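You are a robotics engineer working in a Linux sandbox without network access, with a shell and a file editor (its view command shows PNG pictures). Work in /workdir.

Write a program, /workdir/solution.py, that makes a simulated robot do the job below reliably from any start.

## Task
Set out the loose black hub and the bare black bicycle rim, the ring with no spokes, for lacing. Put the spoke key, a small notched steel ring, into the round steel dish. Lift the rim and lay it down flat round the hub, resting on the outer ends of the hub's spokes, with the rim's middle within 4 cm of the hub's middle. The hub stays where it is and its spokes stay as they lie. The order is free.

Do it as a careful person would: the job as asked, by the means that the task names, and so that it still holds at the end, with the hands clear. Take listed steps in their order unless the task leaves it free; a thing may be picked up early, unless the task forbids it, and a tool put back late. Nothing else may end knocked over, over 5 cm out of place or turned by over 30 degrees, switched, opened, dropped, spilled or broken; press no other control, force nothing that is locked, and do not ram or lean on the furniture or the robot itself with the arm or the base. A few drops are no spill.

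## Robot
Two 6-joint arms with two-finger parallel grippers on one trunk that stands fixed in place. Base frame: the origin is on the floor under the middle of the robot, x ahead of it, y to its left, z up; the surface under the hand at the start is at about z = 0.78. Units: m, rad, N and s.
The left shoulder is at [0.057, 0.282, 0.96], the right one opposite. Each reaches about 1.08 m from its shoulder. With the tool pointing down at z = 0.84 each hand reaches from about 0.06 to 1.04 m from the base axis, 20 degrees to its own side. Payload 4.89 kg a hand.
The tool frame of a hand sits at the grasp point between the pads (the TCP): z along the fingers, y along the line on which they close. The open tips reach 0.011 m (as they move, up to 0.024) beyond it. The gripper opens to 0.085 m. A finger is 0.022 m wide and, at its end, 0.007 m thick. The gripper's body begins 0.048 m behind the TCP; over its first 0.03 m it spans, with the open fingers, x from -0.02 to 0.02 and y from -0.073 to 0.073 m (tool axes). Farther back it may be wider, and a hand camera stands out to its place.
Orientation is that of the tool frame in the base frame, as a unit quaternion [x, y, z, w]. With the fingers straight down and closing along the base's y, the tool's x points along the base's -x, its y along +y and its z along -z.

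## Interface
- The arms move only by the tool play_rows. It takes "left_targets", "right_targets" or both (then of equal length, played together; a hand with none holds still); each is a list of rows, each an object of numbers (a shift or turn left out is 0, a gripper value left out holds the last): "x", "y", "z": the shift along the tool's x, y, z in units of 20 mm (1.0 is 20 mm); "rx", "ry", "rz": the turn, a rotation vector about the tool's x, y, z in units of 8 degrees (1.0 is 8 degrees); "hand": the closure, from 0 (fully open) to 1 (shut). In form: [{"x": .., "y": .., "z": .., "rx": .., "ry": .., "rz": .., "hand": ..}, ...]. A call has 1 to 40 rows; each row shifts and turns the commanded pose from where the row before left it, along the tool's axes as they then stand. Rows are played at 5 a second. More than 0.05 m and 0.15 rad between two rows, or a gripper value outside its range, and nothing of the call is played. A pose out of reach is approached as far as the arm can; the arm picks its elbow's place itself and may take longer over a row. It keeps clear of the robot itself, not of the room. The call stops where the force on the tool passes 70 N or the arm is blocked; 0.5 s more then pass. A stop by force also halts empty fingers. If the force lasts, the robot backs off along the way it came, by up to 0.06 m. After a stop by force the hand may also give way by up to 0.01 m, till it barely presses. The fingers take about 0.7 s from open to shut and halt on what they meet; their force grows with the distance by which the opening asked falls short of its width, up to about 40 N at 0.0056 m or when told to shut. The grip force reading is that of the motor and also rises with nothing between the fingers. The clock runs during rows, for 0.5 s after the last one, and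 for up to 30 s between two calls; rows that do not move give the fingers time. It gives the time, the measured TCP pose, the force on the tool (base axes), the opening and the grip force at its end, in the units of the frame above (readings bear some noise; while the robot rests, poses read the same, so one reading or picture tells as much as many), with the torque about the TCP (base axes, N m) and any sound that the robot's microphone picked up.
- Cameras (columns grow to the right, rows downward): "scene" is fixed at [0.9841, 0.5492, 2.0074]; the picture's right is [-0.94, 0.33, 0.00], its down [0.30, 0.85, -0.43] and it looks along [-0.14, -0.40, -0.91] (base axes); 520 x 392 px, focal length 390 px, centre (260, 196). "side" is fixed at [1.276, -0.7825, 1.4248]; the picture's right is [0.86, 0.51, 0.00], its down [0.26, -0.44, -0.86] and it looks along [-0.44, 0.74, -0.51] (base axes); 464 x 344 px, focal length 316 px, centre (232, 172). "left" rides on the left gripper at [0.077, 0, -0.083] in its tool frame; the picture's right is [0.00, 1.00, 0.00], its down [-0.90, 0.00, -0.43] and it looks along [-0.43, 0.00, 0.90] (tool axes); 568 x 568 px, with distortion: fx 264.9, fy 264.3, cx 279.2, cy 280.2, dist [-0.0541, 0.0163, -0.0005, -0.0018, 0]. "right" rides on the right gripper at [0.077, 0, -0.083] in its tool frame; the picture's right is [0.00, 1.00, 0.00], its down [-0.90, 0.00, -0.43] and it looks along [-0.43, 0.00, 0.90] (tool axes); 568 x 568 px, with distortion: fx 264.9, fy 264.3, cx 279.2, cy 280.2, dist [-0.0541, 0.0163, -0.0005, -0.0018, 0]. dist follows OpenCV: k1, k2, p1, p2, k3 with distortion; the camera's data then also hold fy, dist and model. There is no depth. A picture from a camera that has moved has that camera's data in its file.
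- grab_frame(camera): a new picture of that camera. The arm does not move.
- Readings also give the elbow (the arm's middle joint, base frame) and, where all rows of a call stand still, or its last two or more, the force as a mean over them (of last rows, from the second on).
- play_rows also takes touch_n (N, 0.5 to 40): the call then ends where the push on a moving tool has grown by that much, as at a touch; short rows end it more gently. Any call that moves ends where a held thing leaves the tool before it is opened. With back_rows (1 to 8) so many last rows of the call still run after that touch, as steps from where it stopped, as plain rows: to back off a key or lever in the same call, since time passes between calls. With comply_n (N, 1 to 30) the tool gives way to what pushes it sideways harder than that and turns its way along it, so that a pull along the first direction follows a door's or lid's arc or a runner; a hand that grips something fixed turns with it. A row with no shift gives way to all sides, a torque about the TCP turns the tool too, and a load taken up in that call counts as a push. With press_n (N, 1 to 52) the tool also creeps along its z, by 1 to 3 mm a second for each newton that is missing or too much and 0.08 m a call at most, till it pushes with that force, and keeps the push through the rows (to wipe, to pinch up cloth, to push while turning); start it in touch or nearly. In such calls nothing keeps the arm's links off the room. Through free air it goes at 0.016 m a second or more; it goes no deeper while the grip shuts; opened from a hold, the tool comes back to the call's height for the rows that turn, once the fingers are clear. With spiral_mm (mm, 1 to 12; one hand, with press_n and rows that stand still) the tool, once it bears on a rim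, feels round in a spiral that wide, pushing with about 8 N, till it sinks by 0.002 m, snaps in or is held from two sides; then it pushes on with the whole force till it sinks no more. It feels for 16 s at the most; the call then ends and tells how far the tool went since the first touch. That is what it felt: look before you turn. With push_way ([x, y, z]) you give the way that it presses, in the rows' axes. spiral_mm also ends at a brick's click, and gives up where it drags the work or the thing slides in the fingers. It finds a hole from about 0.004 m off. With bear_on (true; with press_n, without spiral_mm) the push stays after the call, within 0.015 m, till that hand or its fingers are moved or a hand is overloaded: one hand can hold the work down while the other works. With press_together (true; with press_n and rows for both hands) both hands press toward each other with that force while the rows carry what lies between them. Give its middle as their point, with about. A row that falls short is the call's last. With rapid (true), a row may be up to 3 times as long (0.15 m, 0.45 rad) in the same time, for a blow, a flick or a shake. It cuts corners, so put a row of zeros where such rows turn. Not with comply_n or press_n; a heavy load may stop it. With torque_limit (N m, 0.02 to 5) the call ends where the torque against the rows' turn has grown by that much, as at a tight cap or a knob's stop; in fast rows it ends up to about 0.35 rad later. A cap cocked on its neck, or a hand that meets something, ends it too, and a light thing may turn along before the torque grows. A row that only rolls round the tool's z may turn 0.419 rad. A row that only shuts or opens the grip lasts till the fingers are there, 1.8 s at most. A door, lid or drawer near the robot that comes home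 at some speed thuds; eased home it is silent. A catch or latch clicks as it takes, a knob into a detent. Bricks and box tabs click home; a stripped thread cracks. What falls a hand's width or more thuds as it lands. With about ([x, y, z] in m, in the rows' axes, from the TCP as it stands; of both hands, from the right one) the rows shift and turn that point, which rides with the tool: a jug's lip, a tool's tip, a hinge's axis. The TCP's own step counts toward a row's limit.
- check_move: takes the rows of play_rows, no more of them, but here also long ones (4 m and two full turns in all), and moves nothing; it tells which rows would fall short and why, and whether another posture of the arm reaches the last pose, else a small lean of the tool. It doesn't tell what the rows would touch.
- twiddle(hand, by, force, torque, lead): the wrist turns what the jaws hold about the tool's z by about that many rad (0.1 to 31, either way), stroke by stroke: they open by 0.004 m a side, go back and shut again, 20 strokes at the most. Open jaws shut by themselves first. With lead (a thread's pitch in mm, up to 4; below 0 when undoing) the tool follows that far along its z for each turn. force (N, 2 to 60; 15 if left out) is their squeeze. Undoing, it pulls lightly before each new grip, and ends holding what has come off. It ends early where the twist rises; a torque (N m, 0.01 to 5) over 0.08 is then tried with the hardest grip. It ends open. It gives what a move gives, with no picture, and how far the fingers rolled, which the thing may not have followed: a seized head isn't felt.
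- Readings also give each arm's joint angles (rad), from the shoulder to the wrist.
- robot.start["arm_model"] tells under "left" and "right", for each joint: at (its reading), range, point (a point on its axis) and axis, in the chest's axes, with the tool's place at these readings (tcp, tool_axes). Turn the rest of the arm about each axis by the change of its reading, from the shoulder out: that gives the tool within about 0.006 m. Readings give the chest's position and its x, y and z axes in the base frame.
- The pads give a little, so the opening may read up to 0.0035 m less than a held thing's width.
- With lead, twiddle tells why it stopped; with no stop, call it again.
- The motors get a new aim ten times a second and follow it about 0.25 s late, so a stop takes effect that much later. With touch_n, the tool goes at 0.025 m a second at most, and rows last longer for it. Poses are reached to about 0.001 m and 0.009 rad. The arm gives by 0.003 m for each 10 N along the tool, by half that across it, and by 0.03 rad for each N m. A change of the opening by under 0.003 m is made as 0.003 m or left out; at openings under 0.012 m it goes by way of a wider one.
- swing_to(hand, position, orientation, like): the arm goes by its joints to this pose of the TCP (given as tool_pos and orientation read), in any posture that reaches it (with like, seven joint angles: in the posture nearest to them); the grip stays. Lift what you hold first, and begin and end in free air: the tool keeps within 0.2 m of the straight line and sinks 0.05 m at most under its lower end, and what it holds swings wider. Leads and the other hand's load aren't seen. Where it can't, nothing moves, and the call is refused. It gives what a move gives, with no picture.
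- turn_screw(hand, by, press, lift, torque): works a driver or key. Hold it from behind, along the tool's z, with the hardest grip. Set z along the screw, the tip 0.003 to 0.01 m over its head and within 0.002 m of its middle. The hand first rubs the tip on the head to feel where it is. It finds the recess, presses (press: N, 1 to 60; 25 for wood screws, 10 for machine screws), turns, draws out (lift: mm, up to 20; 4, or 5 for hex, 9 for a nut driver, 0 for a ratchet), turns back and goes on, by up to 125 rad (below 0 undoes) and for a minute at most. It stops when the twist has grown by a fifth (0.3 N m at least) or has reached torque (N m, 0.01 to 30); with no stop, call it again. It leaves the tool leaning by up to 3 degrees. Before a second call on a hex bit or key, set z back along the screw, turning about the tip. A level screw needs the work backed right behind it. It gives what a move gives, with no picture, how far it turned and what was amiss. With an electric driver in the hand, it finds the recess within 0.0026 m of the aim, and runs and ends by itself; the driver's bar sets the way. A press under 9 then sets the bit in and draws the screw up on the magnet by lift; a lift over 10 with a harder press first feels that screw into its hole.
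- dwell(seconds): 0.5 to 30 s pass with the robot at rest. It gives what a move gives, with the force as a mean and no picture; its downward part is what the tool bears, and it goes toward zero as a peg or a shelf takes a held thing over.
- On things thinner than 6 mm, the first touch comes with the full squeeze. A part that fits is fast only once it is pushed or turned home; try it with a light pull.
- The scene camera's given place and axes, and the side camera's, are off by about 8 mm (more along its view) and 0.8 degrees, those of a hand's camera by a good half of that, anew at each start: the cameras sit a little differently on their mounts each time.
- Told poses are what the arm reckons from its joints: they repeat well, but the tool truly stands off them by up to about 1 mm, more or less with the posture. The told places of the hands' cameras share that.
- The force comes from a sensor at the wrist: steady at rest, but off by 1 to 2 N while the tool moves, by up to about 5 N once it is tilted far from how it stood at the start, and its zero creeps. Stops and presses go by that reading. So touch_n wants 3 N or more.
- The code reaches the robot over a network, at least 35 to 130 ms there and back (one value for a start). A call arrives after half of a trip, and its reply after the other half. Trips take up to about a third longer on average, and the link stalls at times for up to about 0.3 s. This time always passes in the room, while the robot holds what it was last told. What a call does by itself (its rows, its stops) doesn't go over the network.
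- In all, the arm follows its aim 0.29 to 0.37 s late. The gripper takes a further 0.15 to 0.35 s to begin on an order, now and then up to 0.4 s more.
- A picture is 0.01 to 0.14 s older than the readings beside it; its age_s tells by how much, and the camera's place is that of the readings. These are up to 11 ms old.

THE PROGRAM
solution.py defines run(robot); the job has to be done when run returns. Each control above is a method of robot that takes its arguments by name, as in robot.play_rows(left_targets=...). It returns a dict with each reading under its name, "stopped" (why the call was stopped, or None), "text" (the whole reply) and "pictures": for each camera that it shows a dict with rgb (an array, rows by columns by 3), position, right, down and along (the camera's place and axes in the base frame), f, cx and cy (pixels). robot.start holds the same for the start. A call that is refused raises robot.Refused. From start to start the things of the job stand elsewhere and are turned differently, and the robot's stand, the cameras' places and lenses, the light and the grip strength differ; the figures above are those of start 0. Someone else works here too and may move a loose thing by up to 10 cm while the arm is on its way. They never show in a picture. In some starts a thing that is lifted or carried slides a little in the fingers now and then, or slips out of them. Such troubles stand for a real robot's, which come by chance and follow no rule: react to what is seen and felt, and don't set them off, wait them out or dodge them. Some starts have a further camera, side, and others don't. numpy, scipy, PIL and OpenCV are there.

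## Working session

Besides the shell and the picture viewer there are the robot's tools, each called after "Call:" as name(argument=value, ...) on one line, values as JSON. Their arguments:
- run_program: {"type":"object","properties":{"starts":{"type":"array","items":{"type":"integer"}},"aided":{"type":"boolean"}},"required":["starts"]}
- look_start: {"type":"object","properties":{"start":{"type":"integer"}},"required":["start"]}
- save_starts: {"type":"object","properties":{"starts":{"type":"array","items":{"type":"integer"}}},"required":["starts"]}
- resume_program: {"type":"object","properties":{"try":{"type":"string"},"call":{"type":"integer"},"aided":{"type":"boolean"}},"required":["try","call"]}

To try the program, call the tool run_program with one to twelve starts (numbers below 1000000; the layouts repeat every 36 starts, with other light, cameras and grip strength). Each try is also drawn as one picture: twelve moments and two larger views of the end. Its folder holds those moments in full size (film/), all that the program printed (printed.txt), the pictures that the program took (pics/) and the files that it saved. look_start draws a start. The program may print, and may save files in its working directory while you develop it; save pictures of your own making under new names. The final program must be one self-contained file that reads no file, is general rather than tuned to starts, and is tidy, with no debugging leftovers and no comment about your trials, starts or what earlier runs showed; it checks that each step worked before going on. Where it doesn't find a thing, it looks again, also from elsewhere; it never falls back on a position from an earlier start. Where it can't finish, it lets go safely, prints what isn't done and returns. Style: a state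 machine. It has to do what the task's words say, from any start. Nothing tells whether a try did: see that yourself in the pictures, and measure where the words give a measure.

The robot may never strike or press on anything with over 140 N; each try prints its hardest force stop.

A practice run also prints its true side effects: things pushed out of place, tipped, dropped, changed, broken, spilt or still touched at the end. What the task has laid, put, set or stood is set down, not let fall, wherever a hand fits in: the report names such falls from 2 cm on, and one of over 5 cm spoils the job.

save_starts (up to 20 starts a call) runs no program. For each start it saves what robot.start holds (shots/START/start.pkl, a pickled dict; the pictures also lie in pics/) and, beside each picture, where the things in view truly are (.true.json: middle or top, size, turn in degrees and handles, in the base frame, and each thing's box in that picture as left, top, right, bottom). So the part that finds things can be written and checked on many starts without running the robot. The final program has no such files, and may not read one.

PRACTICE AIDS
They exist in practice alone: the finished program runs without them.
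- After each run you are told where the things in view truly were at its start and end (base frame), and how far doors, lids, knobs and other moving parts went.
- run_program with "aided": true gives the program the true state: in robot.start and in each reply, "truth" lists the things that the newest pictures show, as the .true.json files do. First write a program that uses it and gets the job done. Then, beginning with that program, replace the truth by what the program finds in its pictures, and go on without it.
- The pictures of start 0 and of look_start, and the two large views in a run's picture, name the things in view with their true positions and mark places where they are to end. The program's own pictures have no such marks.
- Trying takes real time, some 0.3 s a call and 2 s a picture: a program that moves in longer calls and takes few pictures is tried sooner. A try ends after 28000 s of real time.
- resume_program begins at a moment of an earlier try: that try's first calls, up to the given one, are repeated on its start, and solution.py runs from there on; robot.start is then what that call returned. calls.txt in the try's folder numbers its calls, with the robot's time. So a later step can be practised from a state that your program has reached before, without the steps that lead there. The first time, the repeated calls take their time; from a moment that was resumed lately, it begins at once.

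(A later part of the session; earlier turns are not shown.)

View /tmp/m.png

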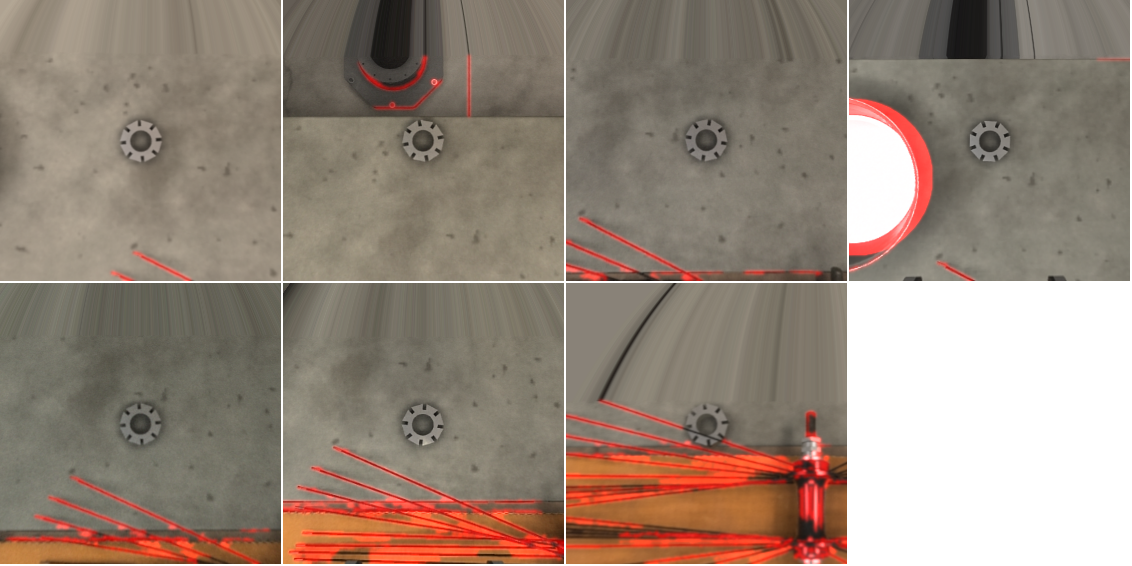

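```bash
cd /workdir && wc -l src/*.py dev/wrap.py && cat src/view.py
```

```text
  162 src/find.py
  288 src/job.py
  104 src/motion.py
   72 src/plan.py
  189 src/view.py
   57 dev/wrap.py
  872 total
import collections
import functools
import itertools

import cv2
import numpy as np
from numpy.linalg import norm
from scipy.spatial.transform import Rotation

UP = np.array([0.0, 0.0, 1.0])
HANDS = ('left', 'right')
OTHER = {'left': 'right', 'right': 'left'}
FULL_OPENING = 0.085
CAMERA_PLACE = np.array([0.077, 0.0, -0.083])

TABLE = 0.78
MAT = TABLE + 0.004
DISH_RADIUS, DISH_TOP, DISH_FLOOR = 0.075, TABLE + 0.042, TABLE + 0.013
KEY_RADIUS, KEY_HOLE, KEY_HEIGHT = 0.02, 0.0105, 0.009
HUB_AXIS, HUB_TOP, SPOKE_REACH = TABLE + 0.032, TABLE + 0.06, 0.3
RIM_RADIUS, RIM_HEIGHT = 0.28, 0.03
RIM_INSIDE = ((-0.003, -0.0145), (-0.0055, -0.005), (-0.0055, 0.005), (-0.003, 0.0145))
RIM_OUTSIDE = ((0.007, -0.015), (0.007, 0.015))

KEY_OPENING, KEY_WIDTHS = 0.056, (0.034, 0.047)
RIM_OPENING, RIM_RELEASE, RIM_WIDTHS = 0.045, 0.032, (0.008, 0.024)
RIM_LIFT = 0.1
RIM_HOVER = np.array([-0.025, 0.0, RIM_LIFT])
MOST_TRIES = 30

PARKED = {hand: (np.array([0.42, y, 1.1]), np.diag([-1.0, 1.0, -1.0])) for hand, y in zip(HANDS, (0.65, -0.3))}
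CALIBRATION_POSES = ((0.52, 0.1, 1.12, 0.0), (0.48, 0.0, 1.0, -1.2), (0.54, -0.08, 1.02, 0.0), (0.46, 0.0, 1.04, 1.4))
BENCH_LOOKOUTS = ((0.4, -0.15), (0.4, 0.2), (0.27, 0.2), (0.27, -0.15), (0.4, -0.45), (0.62, -0.15), (0.62, 0.25))
HUB_LOOKOUTS = ((0.6, 0.25), (0.75, 0.25), (0.45, 0.25), (0.6, 0.0), (0.6, 0.45))
RIM_LOOKOUTS = ((1.05, 0.25), (0.85, 0.25), (0.6, 0.25), (0.95, 0.0))


def turn(vector):
    return Rotation.from_rotvec(vector).as_matrix()


def tip_reach(opening):
    """How far the finger tips reach beyond the TCP."""
    return np.interp(opening, [0.02, 0.042, 0.055, 0.068, 0.085], [0.024, 0.0223, 0.02, 0.017, 0.011])


def box(xs, ys, zs):
    return np.array(list(itertools.product(xs, ys, zs)))


class View:
    """A picture of a hand camera, with the gripper masked out."""

    def __init__(self, picture, tool, opening, mount):
        self.rgb = np.asarray(picture['rgb'], np.float32)
        self.told_axes = np.array([picture['right'], picture['down'], picture['along']]).T
        self.told_position = np.array(picture['position'])
        self.focal = np.array([picture['f'], picture.get('fy', picture['f'])])
        self.centre = np.array([picture['cx'], picture['cy']])
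        self.dist = np.array(picture.get('dist', np.zeros(5)), float)
        self.remount(mount)
        self.free = self.free_pixels(tool, opening)

    def remount(self, mount):
        """Apply a correction (turn, shift; camera axes) to the camera's told place."""
        self.axes = self.told_axes @ turn(mount[:3])
        self.position = self.told_position + self.told_axes @ mount[3:]

    def project(self, points):
        local = (points - self.position) @ self.axes
        depth = np.maximum(local[..., 2], 1e-3)
        x, y = (np.clip(local[..., i] / depth, -2.5, 2.5) for i in (0, 1))
        k1, k2, p1, p2, k3 = self.dist
        r2 = x * x + y * y
        gain = 1 + r2 * (k1 + r2 * (k2 + r2 * k3))
        u = x * gain + 2 * p1 * x * y + p2 * (r2 + 2 * x * x)
        v = y * gain + 2 * p2 * x * y + p1 * (r2 + 2 * y * y)
        return np.stack([u, v], -1) * self.focal + self.centre

    def on_plane(self, pixels, z):
        """The points at height z that these pixels show."""
        matrix = np.array([[self.focal[0], 0, self.centre[0]], [0, self.focal[1], self.centre[1]], [0, 0, 1]])
        flat = cv2.undistortPoints(np.reshape(pixels, (-1, 1, 2)).astype(float), matrix, self.dist)[:, 0]
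        rays = np.c_[flat, np.ones(len(flat))] @ self.axes.T
        return self.position + rays * (z - self.position[2]) / rays[:, 2:]

    def free_pixels(self, tool, opening):
        position, axes = tool
        half, tip = opening / 2, tip_reach(opening)
        parts = [box((-0.02, 0.024), (-0.04, 0.04), (-0.07, -0.048))]
        for side in (-1, 1):
            parts.append(box((-0.011, 0.011), (side * (half - 0.001), side * (half + 0.009)), (tip - 0.04, tip + 0.001)))
            parts.append(np.r_[box((-0.02, 0.016), (side * half, side * (half + 0.024)), [tip - 0.036]),
                               box((-0.02, 0.02), (side * 0.008, side * 0.075), [-0.068])])
        hidden = np.zeros(self.rgb.shape[:2], np.uint8)
        for part in parts:
            outline = cv2.convexHull(self.project(position + part @ axes.T).astype(np.int32))
            cv2.fillConvexPoly(hidden, outline, 1)
        hidden = cv2.dilate(np.maximum.accumulate(hidden, 0), np.ones((9, 9), np.uint8))
        return (1 - hidden).astype(np.float32)

    def at_pixels(self, image, pixels):
        """The image's values at a grid of pixels, and which of them show the room."""
        pixels = pixels.astype(np.float32)
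        return (cv2.remap(image, pixels, None, cv2.INTER_LINEAR, borderMode=cv2.BORDER_REPLICATE),
                cv2.remap(self.free, pixels, None, cv2.INTER_LINEAR) > 0.99)


class Plan:
    """A view redrawn from straight above, true to scale for what lies at height z."""

    def __init__(self, view, centre, half, cell, z):
        steps = np.arange(-round(half / cell), round(half / cell) + 1) * cell
        x, y = np.meshgrid(centre[0] + steps, centre[1] + steps, indexing='ij')
        self.cell = cell
        self.points = np.dstack([x, y, np.full_like(x, z)])
        blur = 0.4 * cell * view.focal[0] / max(view.position[2] - z, 0.05)
        image = cv2.GaussianBlur(view.rgb, (0, 0), blur) if blur > 0.6 else view.rgb
        self.rgb, self.seen = view.at_pixels(image, view.project(self.points))
        self.light = np.log(self.rgb.max(2) + 12)

    def edges(self):
        """The edges' directions, as complex numbers of twice their angle, and the cells where they are known."""
        light = smooth(self.light, 0.7)
        edges = (cv2.Sobel(light, -1, 0, 1) + 1j * cv2.Sobel(light, -1, 1, 0)) ** 2
        seen = cv2.erode(self.seen.astype(np.uint8), np.ones((5, 5)))
        return edges / (np.abs(edges) + 0.15 ** 2) * seen, seen


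def smooth(image, sigma):
    return cv2.GaussianBlur(image.astype(np.float32), (0, 0), sigma)


def peak(scores):
    """The best cell of a score map, to a fraction of a cell, and its score."""
    i, j = np.unravel_index(np.argmax(scores), scores.shape)
    place = np.array([i, j], float)
    if 0 < i < scores.shape[0] - 1 and 0 < j < scores.shape[1] - 1:
        for axis, (a, b, c) in enumerate((scores[i - 1:i + 2, j], scores[i, j - 1:j + 2])):
            place[axis] += 0.5 * (a - c) / min(a - 2 * b + c, -1e-9)
    return place, scores[i, j]


def robust_fit(errors, spread, scales):
    """The parameters, each expected within its spread of zero, that make most errors small."""
    spread = np.array(spread)
    values = np.zeros(len(spread))
    for scale in scales:
        now = errors(values * spread) / scale
        jacobian = np.array([errors((values + step) * spread) / scale - now for step in 0.01 * np.eye(len(spread))]) / 0.01
        weighted = jacobian / (1 + now ** 2) * min(1, 40 / max(len(now), 1))
        values -= np.linalg.solve(weighted @ jacobian.T + np.eye(len(spread)), weighted @ now + values)
    return values * spread


def shared_marks(first, second):
    """Pixels of marks on the table that both views show."""
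    size, search = 16, 18
    plans = [Plan(view, (first.position + second.position) / 2, 0.3, 0.001, TABLE) for view in (first, second)]
    a, b = (smooth(plan.light, 1.2) - smooth(plan.light, 7) for plan in plans)
    width = 2 * (size + search) + 1
    usable = cv2.erode((plans[0].seen & plans[1].seen).astype(np.uint8), np.ones((width, width)), borderValue=0)
    here, there = [], []
    for i, j in np.argwhere(usable[::14, ::14]) * 14:
        patch = a[i - size:i + size + 1, j - size:j + size + 1]
        window = b[i - size - search:i + size + search + 1, j - size - search:j + size + search + 1]
        scores = cv2.matchTemplate(window, patch, cv2.TM_CCOEFF_NORMED)
        place, score = peak(scores)
        if score > 0.7 and np.sum(scores > score - 0.15) < 40:
            here.append(plans[0].points[i, j])
            there.append(here[-1] + np.r_[place - search, 0] * plans[0].cell)
    return first.project(np.reshape(here, (-1, 3))), second.project(np.reshape(there, (-1, 3)))


def calibrate(views):
    """The correction of a camera's mount under which its views agree about the table, or None."""
    pairs = [(a, b, *shared_marks(a, b)) for a, b in itertools.combinations(views, 2)]
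    pairs = [pair for pair in pairs if len(pair[2]) > 10]
    if len(pairs) < 3:
        return None

    def errors(mount):
        for view in views:
            view.remount(mount)
        return np.concatenate([(a.on_plane(p, TABLE) - b.on_plane(q, TABLE))[:, :2].ravel() for a, b, p, q in pairs])

    mount = robust_fit(errors, [0.008] * 3 + [0.005] * 3, np.geomspace(0.005, 0.0003, 12))
    return mount if np.median(np.abs(errors(mount))) < 0.001 else None
```

```bash
cd /workdir && cat src/find.py src/plan.py
```

```text
def stencil(half, cell):
    steps = np.arange(-round(half / cell), round(half / cell) + 1) * cell
    return np.meshgrid(steps, steps, indexing='ij')


def total(image, kernel):
    return cv2.filter2D(image.astype(np.float32), -1, kernel.astype(np.float32), borderType=cv2.BORDER_CONSTANT)


def likeness(plan, patterns, window, least_seen):
    """For each cell, how well the light in the window round it correlates with the best of the patterns."""
    light = (plan.light - plan.light.mean()) * plan.seen
    count = np.maximum(total(plan.seen, window), 1)
    mean = total(light, window) / count
    variance = np.maximum(total(light ** 2, window) / count - mean ** 2, 0) + 0.03 ** 2
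    best = np.zeros_like(mean)
    for pattern in patterns:
        pattern = smooth(pattern, 0.7)
        level = total(plan.seen, pattern * window) / count
        spread = np.maximum(total(plan.seen, pattern ** 2 * window) / count - level ** 2, 1e-3)
        best = np.maximum(best, (total(light, pattern * window) / count - mean * level) / np.sqrt(variance * spread))
    return best * (count > least_seen * window.sum())


def circling(plan, window, least_seen):
    """For each cell, how well the edges in the window run round it (1) rather than towards it (-1)."""
    edges, seen = plan.edges
    x, y = stencil(len(window) // 2, 1)
    angle = 2 * np.arctan2(y, x)
    count = np.maximum(total(seen, window), 1)
    agreement = total(edges.real, np.cos(angle) * window) + total(edges.imag, np.sin(angle) * window)
    return agreement / count * (count > least_seen * window.sum())


def roundness(plan, inner, outer, least_seen):
    radius = np.hypot(*stencil(outer, plan.cell))
    return np.maximum(circling(plan, (radius > inner) & (radius < outer), least_seen), 0)


def best_place(plan, scores):
    place, score = peak(scores)
    return plan.points[0, 0] + np.r_[place, 0] * plan.cell, score


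def find_key(view, near, within, floor=TABLE):
    """The likeliest place of a ring with a round hole and eight dark notches, and its score."""
    plan = Plan(view, near, within + KEY_RADIUS, 0.001, floor + KEY_HEIGHT)
    x, y = stencil(KEY_RADIUS, plan.cell)
    radius, angle = np.hypot(x, y), np.arctan2(y, x)
    faces = [np.abs((angle + phase) % (np.pi / 4) - np.pi / 8) * radius > 0.0015 for phase in np.radians(range(0, 45, 5))]
    notches = likeness(plan, faces, (radius > 0.0145) & (radius < 0.0195), 0.6)
    return best_place(plan, np.sqrt(notches * roundness(plan, KEY_HOLE - 0.0015, KEY_HOLE + 0.0015, 0.6)))


def find_dish(view, near, within, least_seen=0.7):
    """The likeliest place of a round lip over a round floor, and its score."""
    lip, foot = (Plan(view, near, within + DISH_RADIUS, 0.0015, z) for z in (DISH_TOP, TABLE + 0.003))
    scores = roundness(lip, DISH_RADIUS - 0.005, DISH_RADIUS + 0.002, least_seen) * roundness(foot, 0.059, 0.067, least_seen)
    return best_place(lip, np.sqrt(scores))


def find_hub(view, near, within):
    """The likeliest place of a dark barrel with a fan of spokes on either side, and its score."""
    plan = Plan(view, near, within + 0.12, 0.003, HUB_AXIS)
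    x, y = stencil(0.2, plan.cell)
    scores = []
    for angle in np.radians(range(0, 180, 9)):
        along, side = np.abs(x * np.cos(angle) + y * np.sin(angle)), y * np.cos(angle) - x * np.sin(angle)
        across = np.abs(side)
        barrel = (along < 0.046) & (across < 0.011)
        flanges = (np.abs(along - 0.033) < 0.009) & (across < 0.022)
        axle = (along > 0.066) & (along < 0.09) & (across < 0.005)
        shape = likeness(plan, [~(barrel | flanges | axle)], (along < 0.097) & (across < 0.026), 0.8)
        fan = (across > 0.06) & (np.hypot(x, y) < 0.2) & (along < 0.03 + 0.3 * across)
        spokes = np.minimum(*(-circling(plan, fan & (side * sign > 0), 0.3) for sign in (-1, 1)))
        scores.append(np.sqrt(shape * np.maximum(spokes, 0)))
    return best_place(plan, np.max(scores, 0))


def find_rim(view, near, within):
    """The likeliest middle of a thin dark ring of the rim's size, and its score."""
    plan = Plan(view, near, within + RIM_RADIUS, 0.005, MAT + RIM_HEIGHT / 2 + 0.005)
    off = np.abs(np.hypot(*stencil(RIM_RADIUS + 0.035, plan.cell)) - RIM_RADIUS)
    return best_place(plan, likeness(plan, [off > 0.011], off < 0.032, 0.4))


class Rim:
    """The rim's pose: its middle, and its tilt as a rotation vector."""

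    def __init__(self, middle, tilt=(0, 0)):
        self.middle, self.tilt = np.array(middle), np.array(tilt)
        self.axes = turn(np.r_[tilt, 0])

    def points(self, bearings, out=0.0, up=0.0):
        """Points of the wall; bearings count from the side facing the robot towards the left."""
        ring = np.stack([-np.cos(bearings), np.sin(bearings), np.zeros_like(bearings)], -1)
        return self.middle + (ring * (RIM_RADIUS + out) + UP * up) @ self.axes.T

    def outline(self, view, bearings, normals, section=RIM_INSIDE + RIM_OUTSIDE):
        """Where the two outlines of a part of the wall lie in the picture, measured along the normals."""
        corners = [np.sum(view.project(self.points(bearings, *corner)) * normals, 1) for corner in section]
        return np.array([np.min(corners, 0), np.max(corners, 0)])

    def sight(self, view, within):
        """Seek the wall across its expected course; give the sightings and the share that lie as expected."""
        bearings = np.radians(np.arange(0, 360, 2.0))
        points = self.points(bearings)
        pixels = view.project(points)
        course = view.project(self.points(bearings + 0.01)) - pixels
        normals = course[:, ::-1] * [1, -1] / np.maximum(norm(course, axis=1, keepdims=True), 1e-9)
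        scale = norm(points - view.position, axis=1) / view.focal[0]
        shifts = np.linspace(-within, within, 41) / scale[:, None]
        light = smooth(np.log(view.rgb.max(2) + 12), 0.8)

        def light_at(places):
            offsets = (places - np.sum(pixels * normals, 1))[:, None] + shifts
            return view.at_pixels(light, pixels[:, None] + offsets[..., None] * normals[:, None])

        # The top of the wall may shine as bright as the table; the side that faces the camera is always dark.
        whole = self.outline(view, bearings, normals)
        from_inside = np.sum((view.position - points) * (points - self.middle), 1) < 0
        side = np.where(from_inside, *(self.outline(view, bearings, normals, part) for part in (RIM_INSIDE, RIM_OUTSIDE)))
        contrast, seen = 1, True
        for i, outward in enumerate((-1.5, 1.5)):
            steps = [np.maximum(light_at(edge + outward)[0] - light_at(edge - outward)[0], 0) for edge in (whole[i], side[i])]
            contrast = contrast * np.sqrt(steps[0] + steps[1] * (np.abs(whole[i] - side[i]) > 2)[:, None])
            seen = seen & light_at(whole[i] + outward)[1][:, 20]
        shift = shifts[np.arange(len(shifts)), contrast.argmax(1)]
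        found = seen & (contrast.max(1) > 0.15)
        agreeing = np.sum(found & (np.abs(shift) * scale < 0.004)) / max(seen.sum(), 10)
        return [part[found] for part in (bearings, normals, whole.mean(0) + shift, scale)], agreeing

    def fitted(self, views, spread):
        """This pose refined on the views, and the least share of the visible wall that agrees with it."""
        rim = self
        for within in (spread, spread / 2, 0.008, 0.005):
            sights = [rim.sight(view, within)[0] for view in views]

            def errors(change):
                trial = Rim(rim.middle + change[:3], rim.tilt + change[3:])
                gaps = [(trial.outline(view, bearings, normals).mean(0) - places) * scale
                        for view, (bearings, normals, places, scale) in zip(views, sights)]
                lowest = trial.middle[2] - RIM_HEIGHT / 2 - RIM_RADIUS * np.hypot(norm(trial.tilt), 0.004)
                return np.concatenate(gaps + [np.full(10, 0.3 * (lowest - MAT))])

            change = robust_fit(errors, [within, within, within / 2, 2 * within, 2 * within], np.geomspace(within / 2, 0.001, 5))
            rim = Rim(rim.middle + change[:3], rim.tilt + change[3:])
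        return rim, min(rim.sight(view, 0.02)[1] for view in views)

    def grip(self, bearing, lean, pitch, margin):
        """A pose that pinches the wall, leaning along it and pitched inwards, the tips a margin over its underside."""
        out = np.array([-np.cos(bearing), np.sin(bearing), 0])
        ahead = np.sign(bearing) * np.cross(out, UP)
        axes = turn(np.cross(UP, out) * pitch) @ turn(np.cross(ahead, UP) * lean) @ np.c_[-ahead, np.cross(UP, ahead), -UP]
        position = RIM_RADIUS * out - 0.012 * axes[:, 2]
        position[2] = margin - RIM_HEIGHT / 2 + np.abs(axes[2]) @ (0.011, 0.03, 0.022)
        return self.middle + self.axes @ position, self.axes @ axes

    def carried(self, pose, middle, yaw):
        """Where a hand that holds the rim goes when the rim goes to lie level at middle, turned by yaw."""
        rotation = turn(UP * yaw) @ self.axes.T
        return middle + rotation @ (pose[0] - self.middle), rotation @ pose[1]
def facing_down(yaw=0.0, lean=0.0):
    """Tool axes with the fingers down, the camera towards the robot; lean points them ahead."""
    return turn(UP * yaw) @ turn([0, -lean, 0]) @ np.diag([-1.0, 1.0, -1.0])


def flat_distance(a, b):
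    return norm((np.asarray(a) - b)[..., :2], axis=-1)


def at_height(point, z):
    return np.array([point[0], point[1], z])


def clutter_round(plan, key, dish):
    """A map of what the fingers should miss: spokes and other long outlines, and the dish."""
    ground = np.log(cv2.medianBlur(plan.rgb.max(2).astype(np.uint8), 11) + 12.0)
    marks = (np.abs(plan.light - ground) > 0.12) & plan.seen & (flat_distance(plan.points, key) > KEY_RADIUS + 0.004)
    _, labels, sizes, _ = cv2.connectedComponentsWithStats(marks.astype(np.uint8))
    long = marks & (np.hypot(sizes[:, 2], sizes[:, 3]) * plan.cell > 0.025)[labels]
    return smooth(long + 3.0 * (flat_distance(plan.points, dish) < DISH_RADIUS + 0.002), 1.5)


def plan_key_grip(view, key, dish):
    """Where to pinch the key, the hand's yaw, and how to slide it into the open before it is lifted."""
    plan = Plan(view, key, 0.14, 0.001, key[2])
    clutter = clutter_round(plan, key, dish)
    x, y = stencil(0.045, plan.cell)
    overhead = total(clutter, np.hypot(x, y) < 0.036)
    slides = [np.zeros(2)] + [length * np.array([np.cos(way), np.sin(way)])
                              for length in (0.03, 0.05, 0.09) for way in np.radians(range(0, 360, 20))]

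    def under(image, offsets):
        cells = np.rint(offsets / plan.cell).astype(int) + len(image) // 2
        return image[cells[..., 0], cells[..., 1]]

    options = []
    for yaw in np.radians(range(-90, 91, 10)):
        ahead = np.array([np.cos(yaw), np.sin(yaw)])
        along, across = np.abs(x * ahead[0] + y * ahead[1]), np.abs(y * ahead[0] - x * ahead[1])
        opened, shut = (total(clutter, (along < 0.013) & (across > KEY_RADIUS) & (across < outer))
                        for outer in (KEY_OPENING / 2 + 0.01, KEY_RADIUS + 0.01))
        for offset, slide in itertools.product((0 * ahead, 0.006 * ahead, -0.006 * ahead), slides):
            cost = (2 * under(opened, offset) + 2 * under(shut, np.linspace(offset, offset + slide, 15)).mean()
                    + 0.3 * under(overhead, slide) + 100 * norm(slide) + 3000 * norm(offset) + 4 * abs(yaw))
            options.append((cost, key + np.r_[offset, 0], yaw, np.r_[slide, 0]))
    return min(options, key=lambda option: option[0])[1:]


def clears_dish(pose, dish):
    """Whether the fingers, their links and the camera stay clear of the dish at this pose."""
    half = RIM_OPENING / 2
    corners = np.r_[box((-0.011, 0.011), (-half - 0.008, half + 0.008), (0.022, 0.005, -0.014)),
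                    box((-0.02, 0.02), (-half - 0.024, half + 0.024), [-0.025]),
                    box((-0.02, 0.02), (-0.073, 0.073), [-0.05]),
                    box((0.06, 0.095), (-0.025, 0.025), [-0.065])]
    points = pose[0] + corners @ pose[1].T
    return not np.any((points[:, 2] < DISH_TOP + 0.008) & (flat_distance(points, dish) < DISH_RADIUS + 0.008))


def plan_rim_grip(arm, side, widest, rim, hub, dish):
    """The most upright grip on this side that lies as far round the rim as the arm reaches, or None."""
    options = []
    for bearing, lean, pitch in itertools.product(np.arange(30, widest + 1, 2.5), (0, 10, 20, 30), (0, 10, 20)):
        over_spokes = flat_distance(rim.points(np.radians(side * bearing)), hub) < SPOKE_REACH + 0.03
        pose = rim.grip(*np.radians([side * bearing, lean, pitch]), 0.008 if over_spokes else 0.003)
        if dish is None or clears_dish(pose, dish):
            options.append((bearing - 0.2 * lean - 0.4 * pitch, pose))
    if not options:
        return None
    reached = np.all([arm.reaches([(position + offset, axes) for _, (position, axes) in options])
                      for offset in (0, UP * RIM_LIFT / 2, RIM_HOVER)], 0)
    return max(itertools.compress(options, reached), key=lambda option: option[0], default=(0, None))[1]
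```

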